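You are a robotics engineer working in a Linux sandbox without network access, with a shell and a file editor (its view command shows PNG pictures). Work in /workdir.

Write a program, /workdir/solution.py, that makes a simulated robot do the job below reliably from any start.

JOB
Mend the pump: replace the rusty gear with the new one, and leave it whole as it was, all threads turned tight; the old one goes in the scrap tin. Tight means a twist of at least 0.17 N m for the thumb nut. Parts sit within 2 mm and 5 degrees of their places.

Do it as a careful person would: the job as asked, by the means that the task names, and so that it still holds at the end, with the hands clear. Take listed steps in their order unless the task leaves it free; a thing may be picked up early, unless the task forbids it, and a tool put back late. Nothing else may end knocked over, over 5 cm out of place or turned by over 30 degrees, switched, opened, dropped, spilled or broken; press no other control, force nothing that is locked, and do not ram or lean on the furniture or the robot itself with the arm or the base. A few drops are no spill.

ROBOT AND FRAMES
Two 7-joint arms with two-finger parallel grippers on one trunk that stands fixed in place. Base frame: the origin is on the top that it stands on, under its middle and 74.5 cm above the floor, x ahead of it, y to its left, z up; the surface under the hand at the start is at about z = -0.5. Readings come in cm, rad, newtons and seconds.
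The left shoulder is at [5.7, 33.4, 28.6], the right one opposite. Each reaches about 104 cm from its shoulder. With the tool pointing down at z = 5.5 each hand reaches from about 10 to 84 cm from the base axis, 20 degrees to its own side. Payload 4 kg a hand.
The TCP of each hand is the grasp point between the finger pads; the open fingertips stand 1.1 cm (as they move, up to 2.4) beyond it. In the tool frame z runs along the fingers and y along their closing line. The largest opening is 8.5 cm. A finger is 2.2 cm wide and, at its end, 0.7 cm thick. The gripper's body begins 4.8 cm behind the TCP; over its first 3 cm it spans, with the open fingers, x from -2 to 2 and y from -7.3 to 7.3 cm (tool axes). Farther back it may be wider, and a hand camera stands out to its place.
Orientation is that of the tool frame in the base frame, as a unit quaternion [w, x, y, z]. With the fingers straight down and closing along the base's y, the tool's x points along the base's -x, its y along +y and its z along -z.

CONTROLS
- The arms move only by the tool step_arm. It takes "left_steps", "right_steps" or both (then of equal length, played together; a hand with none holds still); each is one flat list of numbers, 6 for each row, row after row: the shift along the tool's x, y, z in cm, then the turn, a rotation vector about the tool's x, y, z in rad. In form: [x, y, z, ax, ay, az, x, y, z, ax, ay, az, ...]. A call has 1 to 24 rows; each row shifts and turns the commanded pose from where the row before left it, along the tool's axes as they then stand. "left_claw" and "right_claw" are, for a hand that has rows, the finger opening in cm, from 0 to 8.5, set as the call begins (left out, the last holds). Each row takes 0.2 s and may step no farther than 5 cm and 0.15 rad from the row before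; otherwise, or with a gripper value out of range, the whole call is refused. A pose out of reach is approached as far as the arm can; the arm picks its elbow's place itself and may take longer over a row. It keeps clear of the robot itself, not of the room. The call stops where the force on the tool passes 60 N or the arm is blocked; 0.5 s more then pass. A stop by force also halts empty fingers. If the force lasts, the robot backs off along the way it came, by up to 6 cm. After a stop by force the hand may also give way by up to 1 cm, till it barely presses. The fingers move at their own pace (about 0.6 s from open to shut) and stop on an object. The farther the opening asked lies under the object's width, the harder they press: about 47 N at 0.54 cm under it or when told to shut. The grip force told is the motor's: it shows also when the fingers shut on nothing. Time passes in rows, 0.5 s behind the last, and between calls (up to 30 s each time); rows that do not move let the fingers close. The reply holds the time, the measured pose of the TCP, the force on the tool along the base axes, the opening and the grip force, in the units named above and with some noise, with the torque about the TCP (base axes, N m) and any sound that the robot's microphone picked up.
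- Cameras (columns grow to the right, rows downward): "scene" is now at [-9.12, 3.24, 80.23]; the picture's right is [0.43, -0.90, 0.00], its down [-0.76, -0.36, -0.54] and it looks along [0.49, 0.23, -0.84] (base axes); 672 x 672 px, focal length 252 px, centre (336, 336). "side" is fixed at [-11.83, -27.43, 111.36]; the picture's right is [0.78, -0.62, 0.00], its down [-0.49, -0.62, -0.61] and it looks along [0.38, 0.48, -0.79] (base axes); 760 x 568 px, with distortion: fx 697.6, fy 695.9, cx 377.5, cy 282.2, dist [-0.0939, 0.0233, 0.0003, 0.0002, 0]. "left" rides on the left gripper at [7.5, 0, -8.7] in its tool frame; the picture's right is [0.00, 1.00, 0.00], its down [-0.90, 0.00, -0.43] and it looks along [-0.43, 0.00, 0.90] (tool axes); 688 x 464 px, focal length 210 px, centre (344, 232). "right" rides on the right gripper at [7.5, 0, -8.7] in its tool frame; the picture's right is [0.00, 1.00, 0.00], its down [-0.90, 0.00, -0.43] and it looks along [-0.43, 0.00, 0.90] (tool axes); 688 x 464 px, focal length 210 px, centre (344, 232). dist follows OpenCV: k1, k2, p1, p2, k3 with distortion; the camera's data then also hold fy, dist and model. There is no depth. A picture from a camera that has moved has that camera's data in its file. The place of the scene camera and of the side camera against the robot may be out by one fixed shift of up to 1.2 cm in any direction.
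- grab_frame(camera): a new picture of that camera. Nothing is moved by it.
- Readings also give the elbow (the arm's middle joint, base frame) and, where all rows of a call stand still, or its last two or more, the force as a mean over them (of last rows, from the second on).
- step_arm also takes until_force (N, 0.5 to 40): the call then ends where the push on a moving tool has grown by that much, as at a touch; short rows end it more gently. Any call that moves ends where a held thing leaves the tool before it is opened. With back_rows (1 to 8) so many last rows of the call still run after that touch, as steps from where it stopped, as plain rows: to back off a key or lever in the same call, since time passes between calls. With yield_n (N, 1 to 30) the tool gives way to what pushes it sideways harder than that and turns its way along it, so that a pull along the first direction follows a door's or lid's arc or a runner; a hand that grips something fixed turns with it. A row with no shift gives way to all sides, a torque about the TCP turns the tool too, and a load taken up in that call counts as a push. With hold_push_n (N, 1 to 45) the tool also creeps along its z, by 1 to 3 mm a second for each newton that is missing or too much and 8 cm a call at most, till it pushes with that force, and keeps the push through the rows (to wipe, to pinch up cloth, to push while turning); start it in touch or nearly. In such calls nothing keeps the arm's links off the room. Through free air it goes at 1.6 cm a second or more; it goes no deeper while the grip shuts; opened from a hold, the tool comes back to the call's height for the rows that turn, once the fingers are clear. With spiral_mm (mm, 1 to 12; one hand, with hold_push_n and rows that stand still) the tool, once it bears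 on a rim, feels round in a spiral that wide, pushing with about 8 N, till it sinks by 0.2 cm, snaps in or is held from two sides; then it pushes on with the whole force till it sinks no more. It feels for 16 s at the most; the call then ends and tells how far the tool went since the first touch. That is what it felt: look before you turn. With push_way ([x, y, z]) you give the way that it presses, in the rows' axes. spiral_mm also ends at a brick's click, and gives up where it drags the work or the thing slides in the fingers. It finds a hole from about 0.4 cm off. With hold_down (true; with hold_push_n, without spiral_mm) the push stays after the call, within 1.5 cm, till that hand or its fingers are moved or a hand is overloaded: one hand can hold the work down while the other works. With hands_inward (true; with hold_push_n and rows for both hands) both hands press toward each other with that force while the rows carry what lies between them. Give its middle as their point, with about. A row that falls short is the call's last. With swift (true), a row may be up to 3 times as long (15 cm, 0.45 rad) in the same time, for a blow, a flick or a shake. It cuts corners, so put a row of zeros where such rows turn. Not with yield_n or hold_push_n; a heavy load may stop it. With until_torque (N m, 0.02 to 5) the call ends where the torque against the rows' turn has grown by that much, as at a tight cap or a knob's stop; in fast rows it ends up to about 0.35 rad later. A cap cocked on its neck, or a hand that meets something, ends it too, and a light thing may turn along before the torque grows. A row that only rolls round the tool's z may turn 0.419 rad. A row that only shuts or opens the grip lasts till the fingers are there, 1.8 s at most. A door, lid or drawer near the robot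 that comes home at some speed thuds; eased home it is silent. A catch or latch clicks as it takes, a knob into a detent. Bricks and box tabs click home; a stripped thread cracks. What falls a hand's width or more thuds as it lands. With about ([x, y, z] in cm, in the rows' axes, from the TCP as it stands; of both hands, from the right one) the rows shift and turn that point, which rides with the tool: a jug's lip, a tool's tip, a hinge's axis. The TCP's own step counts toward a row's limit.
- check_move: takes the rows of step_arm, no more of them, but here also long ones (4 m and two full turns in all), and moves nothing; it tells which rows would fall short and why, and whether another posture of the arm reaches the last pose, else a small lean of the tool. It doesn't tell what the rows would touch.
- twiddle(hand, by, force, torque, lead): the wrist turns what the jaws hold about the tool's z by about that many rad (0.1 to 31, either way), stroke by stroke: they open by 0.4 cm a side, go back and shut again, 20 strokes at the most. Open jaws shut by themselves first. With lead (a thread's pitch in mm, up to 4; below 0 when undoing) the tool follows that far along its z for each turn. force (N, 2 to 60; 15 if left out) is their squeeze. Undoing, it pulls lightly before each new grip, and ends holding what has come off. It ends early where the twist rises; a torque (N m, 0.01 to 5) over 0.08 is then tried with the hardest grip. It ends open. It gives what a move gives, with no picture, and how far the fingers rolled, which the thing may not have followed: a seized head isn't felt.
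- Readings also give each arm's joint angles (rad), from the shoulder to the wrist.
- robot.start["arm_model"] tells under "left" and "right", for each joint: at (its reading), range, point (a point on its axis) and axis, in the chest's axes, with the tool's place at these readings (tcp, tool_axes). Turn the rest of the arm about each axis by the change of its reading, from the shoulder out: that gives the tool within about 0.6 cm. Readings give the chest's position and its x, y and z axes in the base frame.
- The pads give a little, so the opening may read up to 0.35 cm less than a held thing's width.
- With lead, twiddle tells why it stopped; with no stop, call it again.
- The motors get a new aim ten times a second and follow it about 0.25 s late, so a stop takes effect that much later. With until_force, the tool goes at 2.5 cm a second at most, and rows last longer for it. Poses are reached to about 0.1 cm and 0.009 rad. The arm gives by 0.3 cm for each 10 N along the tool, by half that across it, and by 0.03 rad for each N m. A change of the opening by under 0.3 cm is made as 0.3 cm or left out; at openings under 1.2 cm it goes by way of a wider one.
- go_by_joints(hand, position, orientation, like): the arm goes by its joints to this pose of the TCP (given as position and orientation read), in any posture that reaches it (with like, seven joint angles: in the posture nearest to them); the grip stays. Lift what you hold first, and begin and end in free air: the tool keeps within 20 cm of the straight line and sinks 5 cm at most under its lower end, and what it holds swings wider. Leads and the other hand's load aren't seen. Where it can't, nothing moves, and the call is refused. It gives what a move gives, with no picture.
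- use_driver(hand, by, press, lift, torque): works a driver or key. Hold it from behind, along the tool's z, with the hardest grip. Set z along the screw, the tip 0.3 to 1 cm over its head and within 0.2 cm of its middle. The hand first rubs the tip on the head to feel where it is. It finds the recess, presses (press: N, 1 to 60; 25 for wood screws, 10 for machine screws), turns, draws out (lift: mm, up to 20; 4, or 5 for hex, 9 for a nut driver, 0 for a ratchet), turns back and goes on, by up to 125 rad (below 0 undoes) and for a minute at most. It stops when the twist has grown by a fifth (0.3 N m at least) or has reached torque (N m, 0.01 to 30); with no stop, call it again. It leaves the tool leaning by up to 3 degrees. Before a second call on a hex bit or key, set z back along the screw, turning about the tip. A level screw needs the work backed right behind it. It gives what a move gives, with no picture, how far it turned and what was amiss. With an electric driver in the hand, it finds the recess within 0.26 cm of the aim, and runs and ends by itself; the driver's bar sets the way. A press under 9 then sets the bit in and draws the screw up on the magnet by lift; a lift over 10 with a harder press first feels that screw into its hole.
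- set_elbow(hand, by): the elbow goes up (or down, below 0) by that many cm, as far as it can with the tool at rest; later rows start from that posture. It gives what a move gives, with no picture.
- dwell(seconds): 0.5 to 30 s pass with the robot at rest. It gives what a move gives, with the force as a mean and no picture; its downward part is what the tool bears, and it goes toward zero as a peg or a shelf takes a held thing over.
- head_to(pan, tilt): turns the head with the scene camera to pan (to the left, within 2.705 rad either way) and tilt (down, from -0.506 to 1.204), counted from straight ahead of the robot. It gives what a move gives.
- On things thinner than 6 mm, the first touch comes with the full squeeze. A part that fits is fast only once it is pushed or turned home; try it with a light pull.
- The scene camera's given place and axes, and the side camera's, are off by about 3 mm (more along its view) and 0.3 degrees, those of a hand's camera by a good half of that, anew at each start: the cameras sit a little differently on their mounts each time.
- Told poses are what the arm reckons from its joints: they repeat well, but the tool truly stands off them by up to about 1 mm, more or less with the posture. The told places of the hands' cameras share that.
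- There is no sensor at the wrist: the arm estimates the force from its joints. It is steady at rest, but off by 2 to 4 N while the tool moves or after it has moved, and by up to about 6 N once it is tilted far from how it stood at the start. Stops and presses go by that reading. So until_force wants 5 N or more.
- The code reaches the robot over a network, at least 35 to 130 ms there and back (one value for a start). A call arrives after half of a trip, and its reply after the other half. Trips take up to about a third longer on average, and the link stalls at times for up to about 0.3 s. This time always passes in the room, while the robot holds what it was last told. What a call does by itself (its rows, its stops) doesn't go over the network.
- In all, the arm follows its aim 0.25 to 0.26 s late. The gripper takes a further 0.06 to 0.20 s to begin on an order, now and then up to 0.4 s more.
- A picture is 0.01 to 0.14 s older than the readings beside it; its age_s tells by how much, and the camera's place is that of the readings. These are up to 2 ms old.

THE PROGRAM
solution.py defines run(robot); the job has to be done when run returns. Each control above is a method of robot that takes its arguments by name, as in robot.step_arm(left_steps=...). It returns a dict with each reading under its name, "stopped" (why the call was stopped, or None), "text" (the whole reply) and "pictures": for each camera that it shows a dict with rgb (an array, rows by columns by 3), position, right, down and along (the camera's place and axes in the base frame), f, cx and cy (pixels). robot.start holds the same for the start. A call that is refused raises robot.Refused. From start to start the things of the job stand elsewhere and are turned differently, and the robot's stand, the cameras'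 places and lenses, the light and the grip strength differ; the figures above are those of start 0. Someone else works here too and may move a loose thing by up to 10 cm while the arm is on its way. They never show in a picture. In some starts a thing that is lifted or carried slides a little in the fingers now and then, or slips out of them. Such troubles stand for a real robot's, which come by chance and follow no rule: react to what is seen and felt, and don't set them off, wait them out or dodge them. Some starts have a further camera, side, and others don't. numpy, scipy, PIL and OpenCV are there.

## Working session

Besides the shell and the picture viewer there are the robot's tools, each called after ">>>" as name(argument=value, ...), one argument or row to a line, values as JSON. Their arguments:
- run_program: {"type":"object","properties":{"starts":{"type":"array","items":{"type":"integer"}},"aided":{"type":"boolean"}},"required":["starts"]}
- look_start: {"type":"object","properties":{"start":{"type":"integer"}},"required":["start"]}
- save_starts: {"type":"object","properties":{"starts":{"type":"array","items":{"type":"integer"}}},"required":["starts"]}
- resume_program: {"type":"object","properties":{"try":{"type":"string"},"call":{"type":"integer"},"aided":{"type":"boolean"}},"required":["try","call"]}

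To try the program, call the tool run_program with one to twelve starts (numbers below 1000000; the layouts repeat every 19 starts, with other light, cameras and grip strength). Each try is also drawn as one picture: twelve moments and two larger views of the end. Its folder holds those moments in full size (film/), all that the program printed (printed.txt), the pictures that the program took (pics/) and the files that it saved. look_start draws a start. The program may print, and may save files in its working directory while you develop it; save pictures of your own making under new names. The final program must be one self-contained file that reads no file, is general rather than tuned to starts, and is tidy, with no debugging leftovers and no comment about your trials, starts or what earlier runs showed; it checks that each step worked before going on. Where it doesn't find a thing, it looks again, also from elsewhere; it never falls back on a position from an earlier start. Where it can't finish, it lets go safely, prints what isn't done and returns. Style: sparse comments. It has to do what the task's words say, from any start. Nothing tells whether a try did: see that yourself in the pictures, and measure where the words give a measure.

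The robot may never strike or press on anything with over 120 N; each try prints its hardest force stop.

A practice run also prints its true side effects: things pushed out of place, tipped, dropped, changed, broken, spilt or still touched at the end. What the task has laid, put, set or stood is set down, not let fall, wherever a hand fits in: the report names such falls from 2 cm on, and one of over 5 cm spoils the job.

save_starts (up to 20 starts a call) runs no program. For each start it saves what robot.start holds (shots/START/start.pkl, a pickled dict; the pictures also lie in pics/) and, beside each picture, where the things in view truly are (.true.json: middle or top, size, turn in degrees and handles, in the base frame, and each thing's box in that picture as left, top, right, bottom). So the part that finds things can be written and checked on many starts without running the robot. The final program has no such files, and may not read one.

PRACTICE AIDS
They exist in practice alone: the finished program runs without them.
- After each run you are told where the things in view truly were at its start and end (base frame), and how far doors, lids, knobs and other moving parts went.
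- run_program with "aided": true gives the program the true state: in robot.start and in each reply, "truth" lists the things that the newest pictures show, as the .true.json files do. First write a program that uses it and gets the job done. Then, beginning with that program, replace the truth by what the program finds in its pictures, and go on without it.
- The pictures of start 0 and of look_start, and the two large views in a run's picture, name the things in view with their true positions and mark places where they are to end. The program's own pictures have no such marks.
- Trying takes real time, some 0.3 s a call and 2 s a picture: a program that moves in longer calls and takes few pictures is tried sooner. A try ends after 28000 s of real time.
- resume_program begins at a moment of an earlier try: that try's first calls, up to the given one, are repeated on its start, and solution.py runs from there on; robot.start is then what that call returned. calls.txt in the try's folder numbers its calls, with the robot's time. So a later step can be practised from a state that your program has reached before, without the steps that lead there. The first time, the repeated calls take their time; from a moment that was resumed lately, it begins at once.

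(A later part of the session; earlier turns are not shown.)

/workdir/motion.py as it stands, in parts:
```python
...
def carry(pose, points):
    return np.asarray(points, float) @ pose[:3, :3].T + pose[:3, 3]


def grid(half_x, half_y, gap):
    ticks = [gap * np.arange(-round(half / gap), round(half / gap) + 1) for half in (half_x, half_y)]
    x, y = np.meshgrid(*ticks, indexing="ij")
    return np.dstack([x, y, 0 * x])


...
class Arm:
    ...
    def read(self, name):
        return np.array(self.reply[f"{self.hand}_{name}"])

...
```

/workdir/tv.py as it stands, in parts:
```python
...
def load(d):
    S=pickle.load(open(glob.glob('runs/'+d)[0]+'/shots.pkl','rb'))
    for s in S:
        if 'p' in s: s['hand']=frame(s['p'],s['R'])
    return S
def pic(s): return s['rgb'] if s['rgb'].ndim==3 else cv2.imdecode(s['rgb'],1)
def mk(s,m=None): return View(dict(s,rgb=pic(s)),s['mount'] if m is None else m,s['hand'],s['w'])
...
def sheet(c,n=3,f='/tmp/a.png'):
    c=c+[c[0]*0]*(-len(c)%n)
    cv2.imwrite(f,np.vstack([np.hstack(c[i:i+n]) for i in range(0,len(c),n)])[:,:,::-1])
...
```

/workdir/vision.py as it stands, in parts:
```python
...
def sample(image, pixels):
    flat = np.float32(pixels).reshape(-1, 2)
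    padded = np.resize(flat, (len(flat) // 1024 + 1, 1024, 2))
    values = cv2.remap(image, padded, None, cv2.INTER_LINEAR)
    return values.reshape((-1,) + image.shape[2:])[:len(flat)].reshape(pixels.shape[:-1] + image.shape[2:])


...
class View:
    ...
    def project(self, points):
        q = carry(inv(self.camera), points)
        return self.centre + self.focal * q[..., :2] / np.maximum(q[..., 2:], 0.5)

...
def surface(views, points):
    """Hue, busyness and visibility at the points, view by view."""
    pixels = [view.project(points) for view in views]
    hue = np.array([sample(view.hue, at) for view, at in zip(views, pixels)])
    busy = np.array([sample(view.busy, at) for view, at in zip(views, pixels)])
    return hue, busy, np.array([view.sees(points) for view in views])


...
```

>>> run_program(
  starts=[29,5,21,13,9,22,25,26,0,17],
  aided=true,
)

```text
start 29: the program ran to its end; ended at 1230 s after 720 calls; force stops 0; side effects: none; picture: runs/015_start29/film.png
truly, at the start (base frame, cm): drive gear middle [46.6, 15.2, 4.5], turned -150.0 degrees; new gear middle [32.1, -0.5, 3.2], turned 64.0 degrees; pump cover middle [45.0, 14.3, 5.2], turned -150.0 degrees; thumb nut middle [47.6, 18.8, 6.1], turned -49.0 degrees; thumb nut middle [50.2, 14.4, 6.1], turned -150.0 degrees; thumb nut middle [39.8, 14.3, 6.1], turned -150.0 degrees; thumb nut middle [42.4, 9.8, 6.2], turned -106.0 degrees; rusty gear middle [43.5, 13.4, 3.7], turned -135.0 degrees; pump scrap top [66.0, 24.9, 1.3], turned -150.0 degrees; leaflet middle [57.3, -9.5, 12.6], turned -150.0 degrees; pump body middle [45.0, 14.3, 3.6], turned -150.0 degrees; pump board middle [45.3, 13.9, 0.7], turned -150.0 degrees; scrap tin middle [66.0, 24.9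, 2.4], turned -150.0 degrees
truly, at the end (base frame, cm): drive gear middle [46.5, 15.3, 4.5], turned -149.0 degrees; new gear middle [32.1, -0.5, 3.2], turned 64.0 degrees; pump cover middle [31.1, 13.4, 2.0], turned -150.0 degrees; thumb nut middle [44.5, 24.1, 2.1], turned 80.0 degrees; thumb nut middle [53.7, 9.3, 2.1], turned -30.0 degrees; thumb nut middle [37.8, 21.2, 2.1], turned 112.0 degrees; thumb nut middle [43.8, 3.6, 2.1], turned -111.0 degrees; rusty gear middle [43.2, 13.4, 4.8], turned -141.0 degrees; pump scrap top [66.0, 24.9, 1.3], turned -150.0 degrees; scrap tin middle [66.0, 24.9, 2.4], turned -150.0 degrees; pump body middle [44.9, 14.3, 3.6], turned -150.0 degrees; leaflet middle [57.3, -9.5, 12.6], turned -150.0 degrees; pump board middle [45.2, 13.9, 0.7], turned -150.0 degrees
720 calls 1230.4 s 1960 real; 1 mishaps; Stopped: the rusty gear is nowhere to be seen. Not done: put the rusty gear in the tin, fit the new gear, refit the cover, refit and tighten nut 1, re

start 5: the program ran to its end; ended at 898 s after 638 calls; force stops 0; side effects: none; picture: runs/015_start5/film.png
truly, at the start (base frame, cm): drive gear middle [23.9, -8.5, 4.3], turned -82.0 degrees; new gear middle [23.8, -23.3, 3.0], turned -171.0 degrees; pump cover middle [24.1, -10.3, 5.0], turned -82.0 degrees; thumb nut middle [20.9, -6.2, 6.1], turned -98.0 degrees; thumb nut middle [26.1, -5.4, 6.0], turned -94.0 degrees; thumb nut middle [22.2, -15.1, 5.9], turned -82.0 degrees; thumb nut middle [27.3, -14.4, 5.9], turned -82.0 degrees; rusty gear middle [24.4, -12.0, 3.5], turned -67.0 degrees; pump scrap top [22.4, 13.2, 1.1], turned -82.0 degrees; leaflet middle [50.0, -6.0, 12.4], turned -83.0 degrees; scrap tin middle [22.4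, 13.2, 2.2], turned -82.0 degrees; pump body middle [24.1, -10.3, 3.4], turned -82.0 degrees; pump board middle [24.6, -10.2, 0.5], turned -82.0 degrees
truly, at the end (base frame, cm): drive gear middle [23.8, -8.5, 4.3], turned -82.0 degrees; new gear middle [23.8, -23.3, 3.0], turned -171.0 degrees; pump cover middle [19.5, 1.9, 3.4], turned -81.0 degrees; thumb nut middle [14.8, -12.4, 1.9], turned 142.0 degrees; thumb nut middle [32.2, -4.7, 1.9], turned -86.0 degrees; thumb nut middle [33.6, -15.3, 1.9], turned -63.0 degrees; thumb nut middle [34.2, -24.8, 1.9], turned 169.0 degrees; rusty gear middle [24.3, -12.1, 3.5], turned -67.0 degrees; pump scrap top [22.3, 13.6, 1.1], turned -82.0 degrees; pump body middle [24.1, -10.3, 3.4], turned -82.0 degrees; scrap tin middle [22.3, 13.6, 2.2], turned -82.0 degrees; pump board middle [24.6, -10.2, 0.5], turned -82.0 degrees; leaflet middle [50.0, -6.0, 12.4], turned -83.0 degrees
638 calls 898.1 s 1406 real; 9 mishaps;       ! 636 step_arm stopped in row 2 (left hand): touch

start 21: the program ran to its end; ended at 945 s after 612 calls; force stops 0; side effects: none; picture: runs/015_start21/film.png
truly, at the start (base frame, cm): drive gear middle [28.0, 25.0, 4.8], turned -78.0 degrees; new gear middle [35.3, 14.5, 3.5], turned -41.0 degrees; pump cover middle [28.4, 23.2, 5.5], turned -78.0 degrees; thumb nut middle [24.9, 27.1, 6.4], turned -78.0 degrees; thumb nut middle [30.0, 28.2, 6.4], turned -78.0 degrees; thumb nut middle [26.8, 18.3, 6.5], turned -16.0 degrees; thumb nut middle [31.9, 19.4, 6.5], turned -93.0 degrees; rusty gear middle [28.8, 21.5, 4.0], turned -63.0 degrees; pump scrap top [25.0, 46.5, 1.6], turned -78.0 degrees; pump body middle [28.4, 23.2, 3.9], turned -78.0 degrees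; pump board middle [28.9, 23.3, 1.0], turned -78.0 degrees; leaflet middle [54.0, 28.2, 13.0], turned -78.0 degrees; scrap tin middle [25.0, 46.5, 2.7], turned -78.0 degrees
truly, at the end (base frame, cm): drive gear middle [28.0, 24.9, 4.8], turned -77.0 degrees; new gear middle [35.3, 14.5, 3.5], turned -41.0 degrees; pump cover middle [26.0, 5.3, 3.6], turned -77.0 degrees; thumb nut middle [26.5, 12.0, 2.4], turned 35.0 degrees; thumb nut middle [39.7, 20.5, 2.4], turned 160.0 degrees; thumb nut middle [20.9, 15.9, 2.4], turned 116.0 degrees; thumb nut middle [40.8, 15.1, 2.4], turned -90.0 degrees; rusty gear middle [28.8, 21.4, 4.0], turned -63.0 degrees; pump scrap top [25.0, 46.5, 1.6], turned -78.0 degrees; pump body middle [28.4, 23.2, 3.9], turned -78.0 degrees; pump board middle [28.9, 23.3, 1.0], turned -78.0 degrees; leaflet middle [54.0, 28.2, 13.0], turned -78.0 degrees; scrap tin middle [25.0, 46.5, 2.7], turned -78.0 degrees
612 calls 944.9 s 1567 real; 8 mishaps;       ! 610 step_arm stopped in row 2 (right hand): touch

start 13: the program ran to its end; ended at 1290 s after 848 calls; force stops 0; side effects: none; picture: runs/015_start13/film.png
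truly, at the start (base frame, cm): drive gear middle [26.0, 26.8, 4.5], turned -85.0 degrees; new gear middle [29.4, 4.6, 3.2], turned 17.0 degrees; pump cover middle [26.1, 25.0, 5.2], turned -85.0 degrees; thumb nut middle [23.1, 29.3, 6.2], turned -150.0 degrees; thumb nut middle [28.3, 29.8, 6.3], turned -137.0 degrees; thumb nut middle [24.0, 20.3, 6.3], turned 129.0 degrees; thumb nut middle [29.1, 20.8, 6.2], turned -20.0 degrees; rusty gear middle [26.3, 23.3, 3.7], turned -70.0 degrees; pump scrap top [25.5, 48.6, 1.3], turned -85.0 degrees; leaflet middle [52.0, 27.4, 12.6], turned -85.0 degrees; pump body middle [26.1, 25.0, 3.6], turned -85.0 degrees; pump board middle [26.6, 25.1, 0.7], turned -85.0 degrees; scrap tin middle [25.5, 48.6, 2.4], turned -85.0 degrees
truly, at the end (base frame, cm): drive gear middle [26.0, 26.9, 4.5], turned -84.0 degrees; new gear middle [26.3, 23.4, 3.7], turned -71.0 degrees; pump cover middle [26.2, 25.1, 5.2], turned -84.0 degrees; thumb nut middle [34.7, 12.9, 2.1], turned -144.0 degrees; thumb nut middle [36.7, 25.0, 2.1], turned -21.0 degrees; thumb nut middle [31.4, 16.1, 2.1], turned -52.0 degrees; thumb nut middle [35.5, 7.8, 2.1], turned 97.0 degrees; rusty gear middle [25.1, 48.3, 3.5], turned 51.0 degrees; pump scrap top [25.5, 48.6, 1.3], turned -85.0 degrees; pump body middle [26.2, 25.1, 3.6], turned -85.0 degrees; pump board middle [26.6, 25.1, 0.7], turned -85.0 degrees; leaflet middle [52.0, 27.4, 12.6], turned -85.0 degrees; scrap tin middle [25.5, 48.6, 2.4], turned -85.0 degrees
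848 calls 1289.7 s 1756 real; 8 mishaps;       ! 848 step_arm right hand out of reach, approached as far as the arm can: row 5 (row 5: joint 6 at its end (1 is at the shoulder); short by 4.0

start 9: the program ran to its end; ended at 938 s after 595 calls; force stops 0; side effects: none; picture: runs/015_start9/film.png
truly, at the start (base frame, cm): drive gear middle [45.1, 4.2, 4.6], turned -167.0 degrees; new gear middle [34.8, -1.1, 3.4], turned 23.0 degrees; pump cover middle [43.4, 3.7, 5.4], turned -167.0 degrees; thumb nut middle [47.2, 7.3, 6.4], turned -66.0 degrees; thumb nut middle [48.4, 2.3, 6.4], turned -176.0 degrees; thumb nut middle [38.4, 5.2, 6.2], turned -167.0 degrees; thumb nut middle [39.6, 0.2, 6.4], turned -118.0 degrees; rusty gear middle [41.6, 3.3, 3.9], turned -152.0 degrees; pump scrap top [66.6, 7.7, 1.4], turned -167.0 degrees; leaflet middle [47.2, -22.2, 12.8], turned -167.0 degrees; pump body middle [43.4, 3.7, 3.8], turned -167.0 degrees; pump board middle [43.5, 3.2, 0.9], turned -167.0 degrees; scrap tin middle [66.6, 7.7, 2.5], turned -167.0 degrees
truly, at the end (base frame, cm): drive gear middle [45.2, 4.2, 4.6], turned -166.0 degrees; new gear middle [34.8, -1.1, 3.4], turned 23.0 degrees; pump cover middle [23.2, -3.2, 2.2], turned -167.0 degrees; thumb nut middle [52.8, 10.4, 2.2], turned -58.0 degrees; thumb nut middle [53.9, 6.1, 2.2], turned -176.0 degrees; thumb nut middle [38.6, 12.4, 2.2], turned 91.0 degrees; thumb nut middle [40.2, -7.5, 2.2], turned 10.0 degrees; rusty gear middle [41.7, 3.3, 3.9], turned -151.0 degrees; pump scrap top [66.6, 7.7, 1.4], turned -167.0 degrees; pump body middle [43.4, 3.7, 3.8], turned -166.0 degrees; leaflet middle [47.2, -22.2, 12.8], turned -167.0 degrees; pump board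 middle [43.5, 3.2, 0.9], turned -167.0 degrees
595 calls 938.2 s 1546 real; 8 mishaps;       ! 593 step_arm stopped in row 2 (left hand): touch

start 22: the program ran to its end; ended at 2047 s after 1355 calls; force stops 0; side effects: none; picture: runs/015_start22/film.png
truly, at the start (base frame, cm): drive gear middle [32.4, 22.5, 4.9], turned -82.0 degrees; new gear middle [45.3, 16.4, 3.7], turned 145.0 degrees; pump cover middle [32.7, 20.7, 5.7], turned -82.0 degrees; thumb nut middle [29.4, 24.8, 6.5], turned -82.0 degrees; thumb nut middle [34.6, 25.6, 6.6], turned 94.0 degrees; thumb nut middle [30.7, 15.9, 6.6], turned 79.0 degrees; thumb nut middle [35.9, 16.7, 6.7], turned 143.0 degrees; rusty gear middle [32.9, 19.0, 4.2], turned -67.0 degrees; pump scrap top [30.8, 44.2, 1.7], turned -82.0 degrees; pump body middle [32.7, 20.7, 4.1], turned -82.0 degrees; scrap tin middle [30.8, 44.2, 2.8], turned -82.0 degrees; pump board middle [33.2, 20.8, 1.2], turned -82.0 degrees; leaflet middle [58.4, 25.8, 13.1], turned -81.0 degrees
truly, at the end (base frame, cm): drive gear middle [32.5, 22.5, 4.9], turned -82.0 degrees; new gear middle [33.0, 19.0, 4.2], turned 82.0 degrees; pump cover middle [32.7, 20.7, 5.7], turned -82.0 degrees; thumb nut middle [29.5, 24.8, 6.5], turned 148.0 degrees; thumb nut middle [34.7, 25.5, 6.5], turned -31.0 degrees; thumb nut middle [30.7, 15.9, 6.5], turned 71.0 degrees; thumb nut middle [35.9, 16.6, 6.5], turned -113.0 degrees; rusty gear middle [29.9, 43.4, 4.0], turned 57.0 degrees; pump scrap top [30.8, 44.2, 1.7], turned -82.0 degrees; pump body middle [32.7, 20.7, 4.1], turned -82.0 degrees; pump board middle [33.2, 20.8, 1.2], turned -82.0 degrees; scrap tin middle [30.8, 44.2, 2.8], turned -82.0 degrees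; leaflet middle [58.4, 25.8, 13.1], turned -81.0 degrees
1355 calls 2047.3 s 3064 real; 6 mishaps; The pump is mended.

start 25: the program ran to its end; ended at 1977 s after 1290 calls; force stops 0; side effects: none; picture: runs/015_start25/film.png
truly, at the start (base frame, cm): drive gear middle [34.2, 11.7, 4.7], turned -120.0 degrees; new gear middle [24.6, -5.8, 3.4], turned -111.0 degrees; pump cover middle [33.3, 10.2, 5.4], turned -120.0 degrees; thumb nut middle [33.4, 15.4, 6.3], turned 42.0 degrees; thumb nut middle [37.9, 12.7, 6.4], turned 75.0 degrees; thumb nut middle [28.8, 7.6, 6.4], turned 172.0 degrees; thumb nut middle [33.3, 5.0, 6.2], turned -120.0 degrees; rusty gear middle [32.4, 8.6, 3.9], turned -105.0 degrees; pump scrap top [46.5, 29.7, 1.5], turned -120.0 degrees; leaflet middle [55.4, -4.6, 12.8], turned -120.0 degrees; pump body middle [33.3, 10.2, 3.8], turned -120.0 degrees; pump board middle [33.8, 9.9, 0.9], turned -120.0 degrees; scrap tin middle [46.5, 29.7, 2.6], turned -120.0 degrees
truly, at the end (base frame, cm): drive gear middle [34.3, 11.6, 4.7], turned -121.0 degrees; new gear middle [32.4, 8.5, 3.9], turned 14.0 degrees; pump cover middle [33.3, 10.1, 5.4], turned -120.0 degrees; thumb nut middle [33.4, 15.3, 6.2], turned 25.0 degrees; thumb nut middle [37.9, 12.7, 6.2], turned -176.0 degrees; thumb nut middle [28.8, 7.6, 6.2], turned 173.0 degrees; thumb nut middle [33.3, 4.9, 6.2], turned 118.0 degrees; rusty gear middle [46.6, 29.9, 3.8], turned 152.0 degrees; pump scrap top [46.5, 29.7, 1.5], turned -120.0 degrees; pump body middle [33.3, 10.1, 3.8], turned -121.0 degrees; pump board middle [33.8, 9.9, 0.9], turned -120.0 degrees; scrap tin middle [46.5, 29.7, 2.6], turned -120.0 degrees; leaflet middle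 [55.4, -4.6, 12.8], turned -120.0 degrees
1290 calls 1976.7 s 2933 real; 2 mishaps; The pump is mended.

start 26: the program ran to its end; ended at 2047 s after 1325 calls; force stops 0; side effects: none; picture: runs/015_start26/film.png
truly, at the start (base frame, cm): drive gear middle [48.2, -4.5, 4.1], turned -13.0 degrees; new gear middle [66.5, 2.8, 2.9], turned 89.0 degrees; pump cover middle [50.0, -4.9, 4.9], turned -13.0 degrees; thumb nut middle [45.0, -6.4, 5.7], turned -13.0 degrees; thumb nut middle [46.2, -1.3, 5.7], turned -13.0 degrees; thumb nut middle [53.8, -8.4, 5.7], turned -13.0 degrees; thumb nut middle [54.9, -3.3, 5.9], turned 167.0 degrees; rusty gear middle [51.7, -5.3, 3.4], turned 2.0 degrees; pump scrap top [27.4, 1.9, 0.9], turned -13.0 degrees; leaflet middle [55.8, 20.4, 12.3], turned -13.0 degrees; pump body middle [50.0, -4.9, 3.3], turned -13.0 degrees; scrap tin middle [27.4, 1.9, 2.0], turned -13.0 degrees; pump board middle [50.1, -4.4, 0.4], turned -13.0 degrees
truly, at the end (base frame, cm): drive gear middle [48.3, -4.7, 4.1], turned -14.0 degrees; new gear middle [51.8, -5.5, 3.4], turned -87.0 degrees; pump cover middle [50.1, -5.2, 4.9], turned -13.0 degrees; thumb nut middle [45.1, -6.6, 5.7], turned -75.0 degrees; thumb nut middle [46.3, -1.6, 5.7], turned 108.0 degrees; thumb nut middle [53.9, -8.7, 5.7], turned 90.0 degrees; thumb nut middle [55.1, -3.6, 5.7], turned 161.0 degrees; rusty gear middle [27.4, 1.9, 3.3], turned 34.0 degrees; pump scrap top [27.5, 1.6, 0.9], turned -13.0 degrees; pump body middle [50.1, -5.1, 3.3], turned -13.0 degrees; pump board middle [50.2, -4.7, 0.4], turned -13.0 degrees; leaflet middle [55.8, 20.4, 12.3], turned -13.0 degrees; scrap tin middle [27.5, 1.6, 2.0], turned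 -13.0 degrees
1325 calls 2047.2 s 3173 real; 2 mishaps;       ! 1325 step_arm stops so far: 1

start 0: the program ran to its end; ended at 819 s after 531 calls; force stops 0; side effects: none; picture: runs/015_start0/film.png
truly, at the start (base frame, cm): drive gear middle [29.2, 22.4, 4.6], turned -93.0 degrees; new gear middle [28.6, 2.7, 3.4], turned 55.0 degrees; pump cover middle [29.1, 20.6, 5.4], turned -93.0 degrees; thumb nut middle [26.7, 25.2, 6.2], turned -93.0 degrees; thumb nut middle [31.9, 25.0, 6.4], turned -10.0 degrees; thumb nut middle [26.3, 16.2, 6.2], turned -93.0 degrees; thumb nut middle [31.5, 16.0, 6.4], turned 98.0 degrees; rusty gear middle [29.0, 18.8, 3.9], turned -78.0 degrees; pump scrap top [31.7, 44.0, 1.4], turned -93.0 degrees; leaflet middle [55.1, 19.4, 12.8], turned -93.0 degrees; pump body middle [29.1, 20.6, 3.8], turned -93.0 degrees; pump board middle [29.6, 20.6, 0.9], turned -93.0 degrees; scrap tin middle [31.7, 44.0, 2.5], turned -93.0 degrees
truly, at the end (base frame, cm): drive gear middle [29.2, 22.3, 4.6], turned -92.0 degrees; new gear middle [28.6, 2.7, 3.4], turned 55.0 degrees; pump cover middle [29.1, 20.5, 5.4], turned -92.0 degrees; thumb nut middle [26.7, 25.2, 7.0], turned 44.0 degrees; thumb nut middle [39.7, 23.7, 2.2], turned -10.0 degrees; thumb nut middle [37.6, 13.3, 2.2], turned 145.0 degrees; thumb nut middle [31.5, 16.0, 6.4], turned 99.0 degrees; rusty gear middle [29.0, 18.7, 3.9], turned -77.0 degrees; pump scrap top [31.7, 44.0, 1.4], turned -93.0 degrees; leaflet middle [55.1, 19.4, 12.8], turned -93.0 degrees; pump body middle [29.1, 20.6, 3.8], turned -92.0 degrees; pump board middle [29.6, 20.6, 0.9], turned -93.0 degrees; scrap tin middle [31.7, 44.0, 2.5], turned -93.0 degrees
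531 calls 818.7 s 1201 real; 1 mishaps; Stopped: the thumb nut is nowhere to be seen. Not done: take off nut 3, take off nut 4, take off the cover, put the rusty gear in the tin, fit the new

start 17: the program ran to its end; ended at 967 s after 614 calls; force stops 0; side effects: none; picture: runs/015_start17/film.png
truly, at the start (base frame, cm): drive gear middle [32.5, 7.8, 4.3], turned -130.0 degrees; new gear middle [19.9, -7.3, 3.0], turned 70.0 degrees; pump cover middle [31.4, 6.4, 5.0], turned -130.0 degrees; thumb nut middle [32.2, 11.6, 5.9], turned -130.0 degrees; thumb nut middle [36.2, 8.3, 6.0], turned -174.0 degrees; thumb nut middle [26.5, 4.6, 5.9], turned -130.0 degrees; thumb nut middle [30.5, 1.3, 6.0], turned -89.0 degrees; rusty gear middle [30.2, 5.1, 3.5], turned -115.0 degrees; pump scrap top [47.5, 23.6, 1.1], turned -130.0 degrees; leaflet middle [51.4, -10.1, 12.5], turned -130.0 degrees; pump body middle [31.4, 6.4, 3.4], turned -130.0 degrees; pump board middle [31.8, 6.1, 0.5], turned -130.0 degrees; scrap tin middle [47.5, 23.6, 2.2], turned -130.0 degrees
truly, at the end (base frame, cm): drive gear middle [32.5, 7.7, 4.3], turned -130.0 degrees; new gear middle [19.9, -7.3, 3.0], turned 70.0 degrees; pump cover middle [36.7, 18.0, 1.8], turned -131.0 degrees; thumb nut middle [25.7, 14.6, 1.9], turned -3.0 degrees; thumb nut middle [41.6, 5.2, 1.9], turned -177.0 degrees; thumb nut middle [21.8, 8.5, 1.9], turned 133.0 degrees; thumb nut middle [33.7, -4.4, 1.9], turned 148.0 degrees; rusty gear middle [30.2, 5.0, 3.5], turned -115.0 degrees; pump scrap top [47.8, 23.8, 1.1], turned -131.0 degrees; pump body middle [31.4, 6.4, 3.4], turned -130.0 degrees; scrap tin middle [47.8, 23.8, 2.2], turned -131.0 degrees; pump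 board middle [31.8, 6.1, 0.5], turned -130.0 degrees; leaflet middle [51.4, -10.1, 12.5], turned -130.0 degrees
614 calls 967.3 s 1657 real; 8 mishaps;       ! 612 step_arm stopped in row 3 (right hand): touch
```

```bash
cd /workdir
cat > lg.sh <<'E'
#!/bin/bash
# lg.sh RUN FROM TO [width]
awk -v a=$2 -v b=$3 '{ if ($1 ~ /^[0-9]+$/) n=$1; else if ($1=="!") n=$2; if (n>=a && n<=b) print }' runs/$1/log.txt | grep -v -E ' (stroke|free_spot|choose) ' | sed -e 's/  */ /g' -e 's/step_arm //' -e 's/; the commanded pose is now the measured one//' | cut -c1-${4:-170}
E
chmod +x lg.sh; for s in 29 5 21 13 9 22 25 26 0 17; do echo "--- $s"; awk '{ if ($1 ~ /^[0-9]+$/) n=$1; else if ($1=="!") n=$2; if ($1=="Once"||$1=="Stopped:") print n, $0 }' runs/015_start$s/log.txt | sed 's/Once more with the //' | cut -c1-110 | uniq -f1 -c; done
```

```text
--- 29
      1 533 rusty gear: the rusty gear slipped out.
      1 718 Stopped: the rusty gear is nowhere to be seen. Not done: put the rusty gear in the tin, fit the new gear, 
--- 5
      1 421 thumb nut: the thumb nut slipped out.
      1 480 cover: stopped in row 10 (left hand): the force on the tool changed by as much as was asked; the commanded
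      1 497 cover: stopped in row 3 (left hand): the force on the tool changed by as much as was asked; the commanded 
      1 514 cover: stopped in row 2 (left hand): the force on the tool changed by as much as was asked; the commanded 
      1 555 cover: no pose for the hand is in reach.
      1 567 cover: stopped in row 14 (left hand): the force on the tool changed by as much as was asked; the commanded
      1 576 cover: the cover slipped out.
      2 609 cover: something is in the way.
      1 627 Stopped: too many mishaps with the cover. Not done: take off the cover, put the rusty gear in the tin, fit
--- 21
      2 482 cover: something is in the way.
      1 515 cover: stopped in row 3 (right hand): the force on the tool changed by as much as was asked; the commanded
      1 532 cover: stopped in row 2 (right hand): the force on the tool changed by as much as was asked; the commanded
      1 549 cover: stopped in row 3 (right hand): the force on the tool changed by as much as was asked; the commanded
      1 567 cover: something is in the way.
      2 583 cover: stopped in row 2 (right hand): the force on the tool changed by as much as was asked; the commanded
      1 600 Stopped: too many mishaps with the cover. Not done: take off the cover, put the rusty gear in the tin, fit
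--- 13
      1 609 thumb nut: the fingers missed the thumb nut.
      1 648 thumb nut: stopped in row 8 (right hand): the force on the tool changed by as much as was asked; the comma
      6 668 thumb nut: stopped in row 9 (right hand): the force on the tool changed by as much as was asked; the comma
      1 845 Stopped: too many mishaps with the thumb nut. Not done: refit and tighten nut 1, refit and tighten nut 2, 
--- 9
      8 458 cover: something is in the way.
      1 584 Stopped: too many mishaps with the cover. Not done: take off the cover, put the rusty gear in the tin, fit
--- 22
      1 474 cover: something is in the way.
      1 490 cover: stopped in row 2 (right hand): the force on the tool changed by as much as was asked; the commanded
      4 508 cover: something is in the way.
--- 25
      2 474 cover: something is in the way.
--- 26
      1 290 thumb nut: the fingers missed the thumb nut.
      1 624 new gear: the new gear needs a fresh grip.
--- 0
      1 341 thumb nut: the thumb nut slipped out.
      1 529 Stopped: the thumb nut is nowhere to be seen. Not done: take off nut 3, take off nut 4, take off the cover
--- 17
      1 504 cover: stopped in row 2 (right hand): the force on the tool changed by as much as was asked; the commanded
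      1 521 cover: stopped in row 3 (right hand): the force on the tool changed by as much as was asked; the commanded
      6 535 cover: stopped in row 11 (right hand): the force on the tool changed by as much as was asked; the commande
      1 605 Stopped: too many mishaps with the cover. Not done: take off the cover, put the rusty gear in the tin, fit
```

```bash
cd /workdir && ./lg.sh 015_start9 425 490; echo; ./lg.sh 015_start17 470 522; python tv.py 015_start9 436 475
```

```text
 ! 426 stopped in row 12 (left hand): touch
426 t692 lower -> 0.02 z 3.62 F [-0.2 -0.9 0. ] Tz 0.02 w 2.42 j [ 1.03 -0.95 -1.47]
429 t695 bring [thumb nut put_aside] -> None 
== [cover put_aside]
439 t708 track -> True <[43.45 3.68 1.03] yaw -165.7 tilt 0.0>
451 t721 take_up -> None hold <[0. 0. 3.45] yaw -0.0 tilt 180.0> look <[-0.05 0. 3.47] yaw 0.2 tilt 179.8>
 true [([43.5, 3.7, 5.4], -166.0, 0)]
456 t727 check_hold [] -> V hold <[0. 0. 3.45] yaw -0.0 tilt 180.0> look <[-0.05 0. 3.47] yaw 0.2 tilt 179.8>
 ! 458 stopped in row 6 (left hand): touch
458 t730 lower -> 0.81 z 3.48 F [ 0.3 -1.3 -0.7] Tz -0.04 w 2.42 j [-0.01 0.01 2.08]
Once more with the cover: something is in the way.
474 t754 check_hold [] -> V hold <[0. 0. 3.45] yaw -0.0 tilt 180.0> look <[-0.05 0. 3.47] yaw 0.2 tilt 179.8>
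 ! 476 stopped in row 6 (left hand): touch
476 t758 lower -> 0.80 z 3.47 F [ 0.5 -0.5 -1.4] Tz -0.03 w 2.42 j [-0.24 0.34 1.56]
Once more with the cover: something is in the way.

 ! 471 stopped in row 11 (right hand): touch
471 t746 lower -> 0.03 z 3.63 F [-1.2 -1.4 1.4] Tz -0.01 w 2.42 j [-1.12 1.12 1.07]
474 t750 bring [thumb nut put_aside] -> None 
== [cover put_aside]
484 t762 track -> True <[31.39 6.31 0.71] yaw -129.4 tilt 0.0>
498 t778 take_up -> None hold <[-0. 0. 3.45] yaw 180.0 tilt 180.0> look <[0.07 0. 3.45] yaw 180.0 tilt 179.8>
 true [([31.3, 6.3, 5.0], -129.0, 0)]
503 t784 check_hold [] -> V hold <[-0. 0. 3.45] yaw 180.0 tilt 180.0> look <[0.07 0. 3.45] yaw 180.0 tilt 179.8>
 ! 504 stopped in row 2 (right hand): touch
Once more with the cover: stopped in row 2 (right hand): the force on the tool changed by as much as was asked; the commanded pose now lies on the row's line, as far alon
520 t810 check_hold [] -> V hold <[0.12 0. 3.37] yaw 180.0 tilt 173.5> look <[0.19 0. 3.36] yaw 180.0 tilt 173.3>
 ! 521 stopped in row 3 (right hand): touch
Once more with the cover: stopped in row 3 (right hand): the force on the tool changed by as much as was asked; the commanded pose now lies on the row's line, as far alon
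```

View /tmp/a.png

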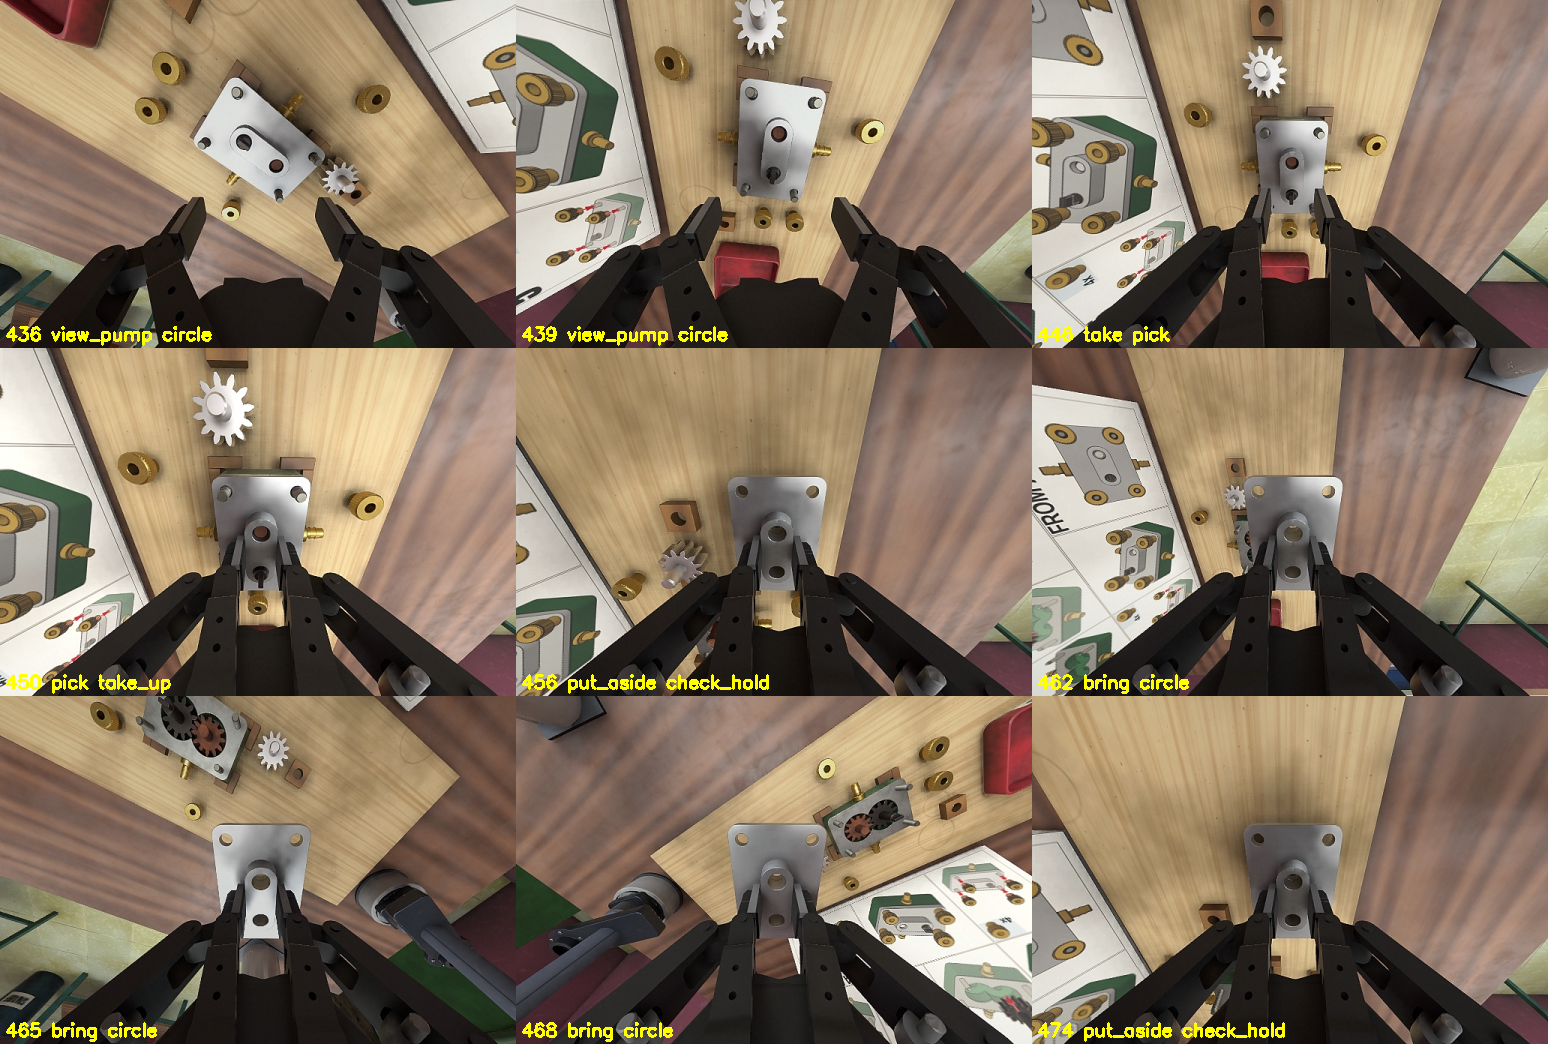

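```bash
cd /workdir && python - <<'E'
exec(open('tv.py').read())
c=[]
for run,calls in (('015_start17',(503,520)),('015_start21',(513,)),('015_start5',(478,495)),('015_start22',(489,))):
    S=load(run)
    for k in calls:
        s=min(S,key=lambda s:abs(s['call']-k))
        c.append(cv2.putText(cv2.resize(pic(s),(516,348),interpolation=cv2.INTER_AREA),f"{run} {s['call']} {' '.join(s['by'][1:])}",(5,340),0,.6,(255,255,0),2))
sheet(c,3)
E
grep -h free_spot runs/015_start17/log.txt | head -7;  grep -h free_spot runs/015_start5/log.txt | head -8; ./lg.sh 015_start5 470 482
```

```text
31 t48 free_spot [P [30.67  5.52  8.68]] -> [35.31 19.44  0.71] 
129 t213 free_spot [P [26.52  4.57 13.02]] -> [21.82  8.52  0.71] 
228 t369 free_spot [P [36.33  8.25 13.06]] -> [41.69  5.14  0.71] 
351 t563 free_spot [P [32.35 11.48 13.07]] -> [25.84 14.6   0.71] 
464 t737 free_spot [P [30.57  1.14 13.08]] -> [33.75 -4.52  0.71] 
498 t778 free_spot [P [31.39  6.3  11.22]] -> [34.38 19.88  0.71] 
515 t802 free_spot [P [37.57 20.04 19.57]] -> [36.12 18.45  0.71] 
35 t51 free_spot [P [ 24.3  -11.47   8.91]] -> [19.49  1.45  0.7 ] 
125 t196 free_spot [P [ 22.23 -15.14  12.96]] -> [ 33.65 -15.28   0.7 ] 
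221 t342 free_spot [P [26.07 -5.42 12.94]] -> [32.19 -4.63  0.7 ] 
311 t473 free_spot [P [20.85 -6.22 13.01]] -> [ 14.82 -12.31   0.7 ] 
418 t637 free_spot [P [ 27.25 -14.4   12.98]] -> [ 33.31 -20.12   0.7 ] 
442 t661 free_spot [P [ 33.6  -20.4    5.32]] -> [ 34.2  -24.79   0.7 ] 
477 t702 free_spot [P [ 24.06 -10.35  11.22]] -> [18.96  1.63  0.7 ] 
491 t723 free_spot [P [18.14 -3.15 20.53]] -> [19.21  1.66  0.7 ] 
477 t702 take_up -> None hold <[0. 0. 3.45] yaw 0.0 tilt 180.0> look <[-0.06 0.01 3.45] yaw 0.3 tilt 179.8>
 true [([24.1, -10.2, 5.0], -82.0, 0)]
 ! 480 stopped in row 10 (left hand): touch
Once more with the cover: stopped in row 10 (left hand): the force on the tool changed by as much as was asked; the commanded pose now lies on the row's line, as far alon
```

View /tmp/a.png

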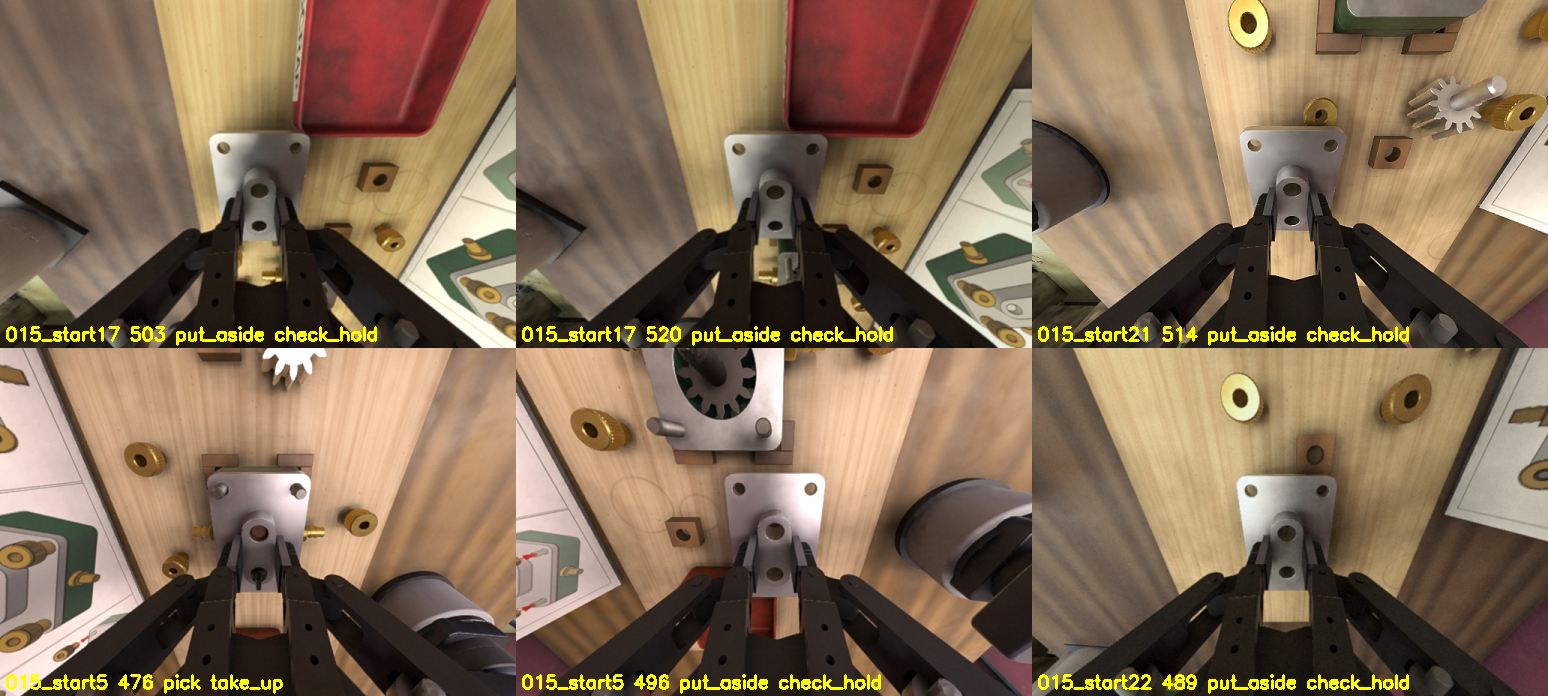

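```bash
cd /workdir && cat > occ.py <<'E'
exec(open('tv.py').read())
rows=[]
for run in ('015_start17','015_start21','015_start5','015_start22','015_start26'):
    S=load(run)
    last=[s for s in S if s['wood'] is not None][0]
    V=[mk(s,last['mount']) for s in S if s['by'][1]=='measure_pump' or s['by'][2]=='spot_pump']
    board,wood=last['board'],last['wood']
    ground=carry(board,grid(36,14,0.25)); sh=ground.shape[:2]
    hue,busy,seen=surface(V,ground.reshape(-1,3))
    rgb=np.array([sample(v.rgb,v.project(ground.reshape(-1,3))) for v in V])
    mean=((rgb*seen[...,None]).sum(0)/(seen.sum(0)[:,None]+1e-6)).reshape(*sh,3)
    odd=norm(hue-wood,axis=2)/0.22+busy/0.65
    anyb=(seen&(odd<1)).any(0).reshape(sh)
    avg=((np.minimum(odd,2)*seen).sum(0)+0.2)/(seen.sum(0)+0.1)
    g=lambda x: np.dstack([np.clip(x.reshape(sh),0,1)*255]*3)
    rows.append(np.hstack([np.pad(x.transpose(1,0,2),((2,2),(2,2),(0,0))) for x in (mean,g(~anyb*1.0),g(avg/2),g((avg>1)*1.0))]))
cv2.imwrite('/tmp/a.png',cv2.resize(np.uint8(np.vstack(rows))[:,:,::-1],None,fx=1.35,fy=1.35))
E
python occ.py
```

```text
(no output)
```

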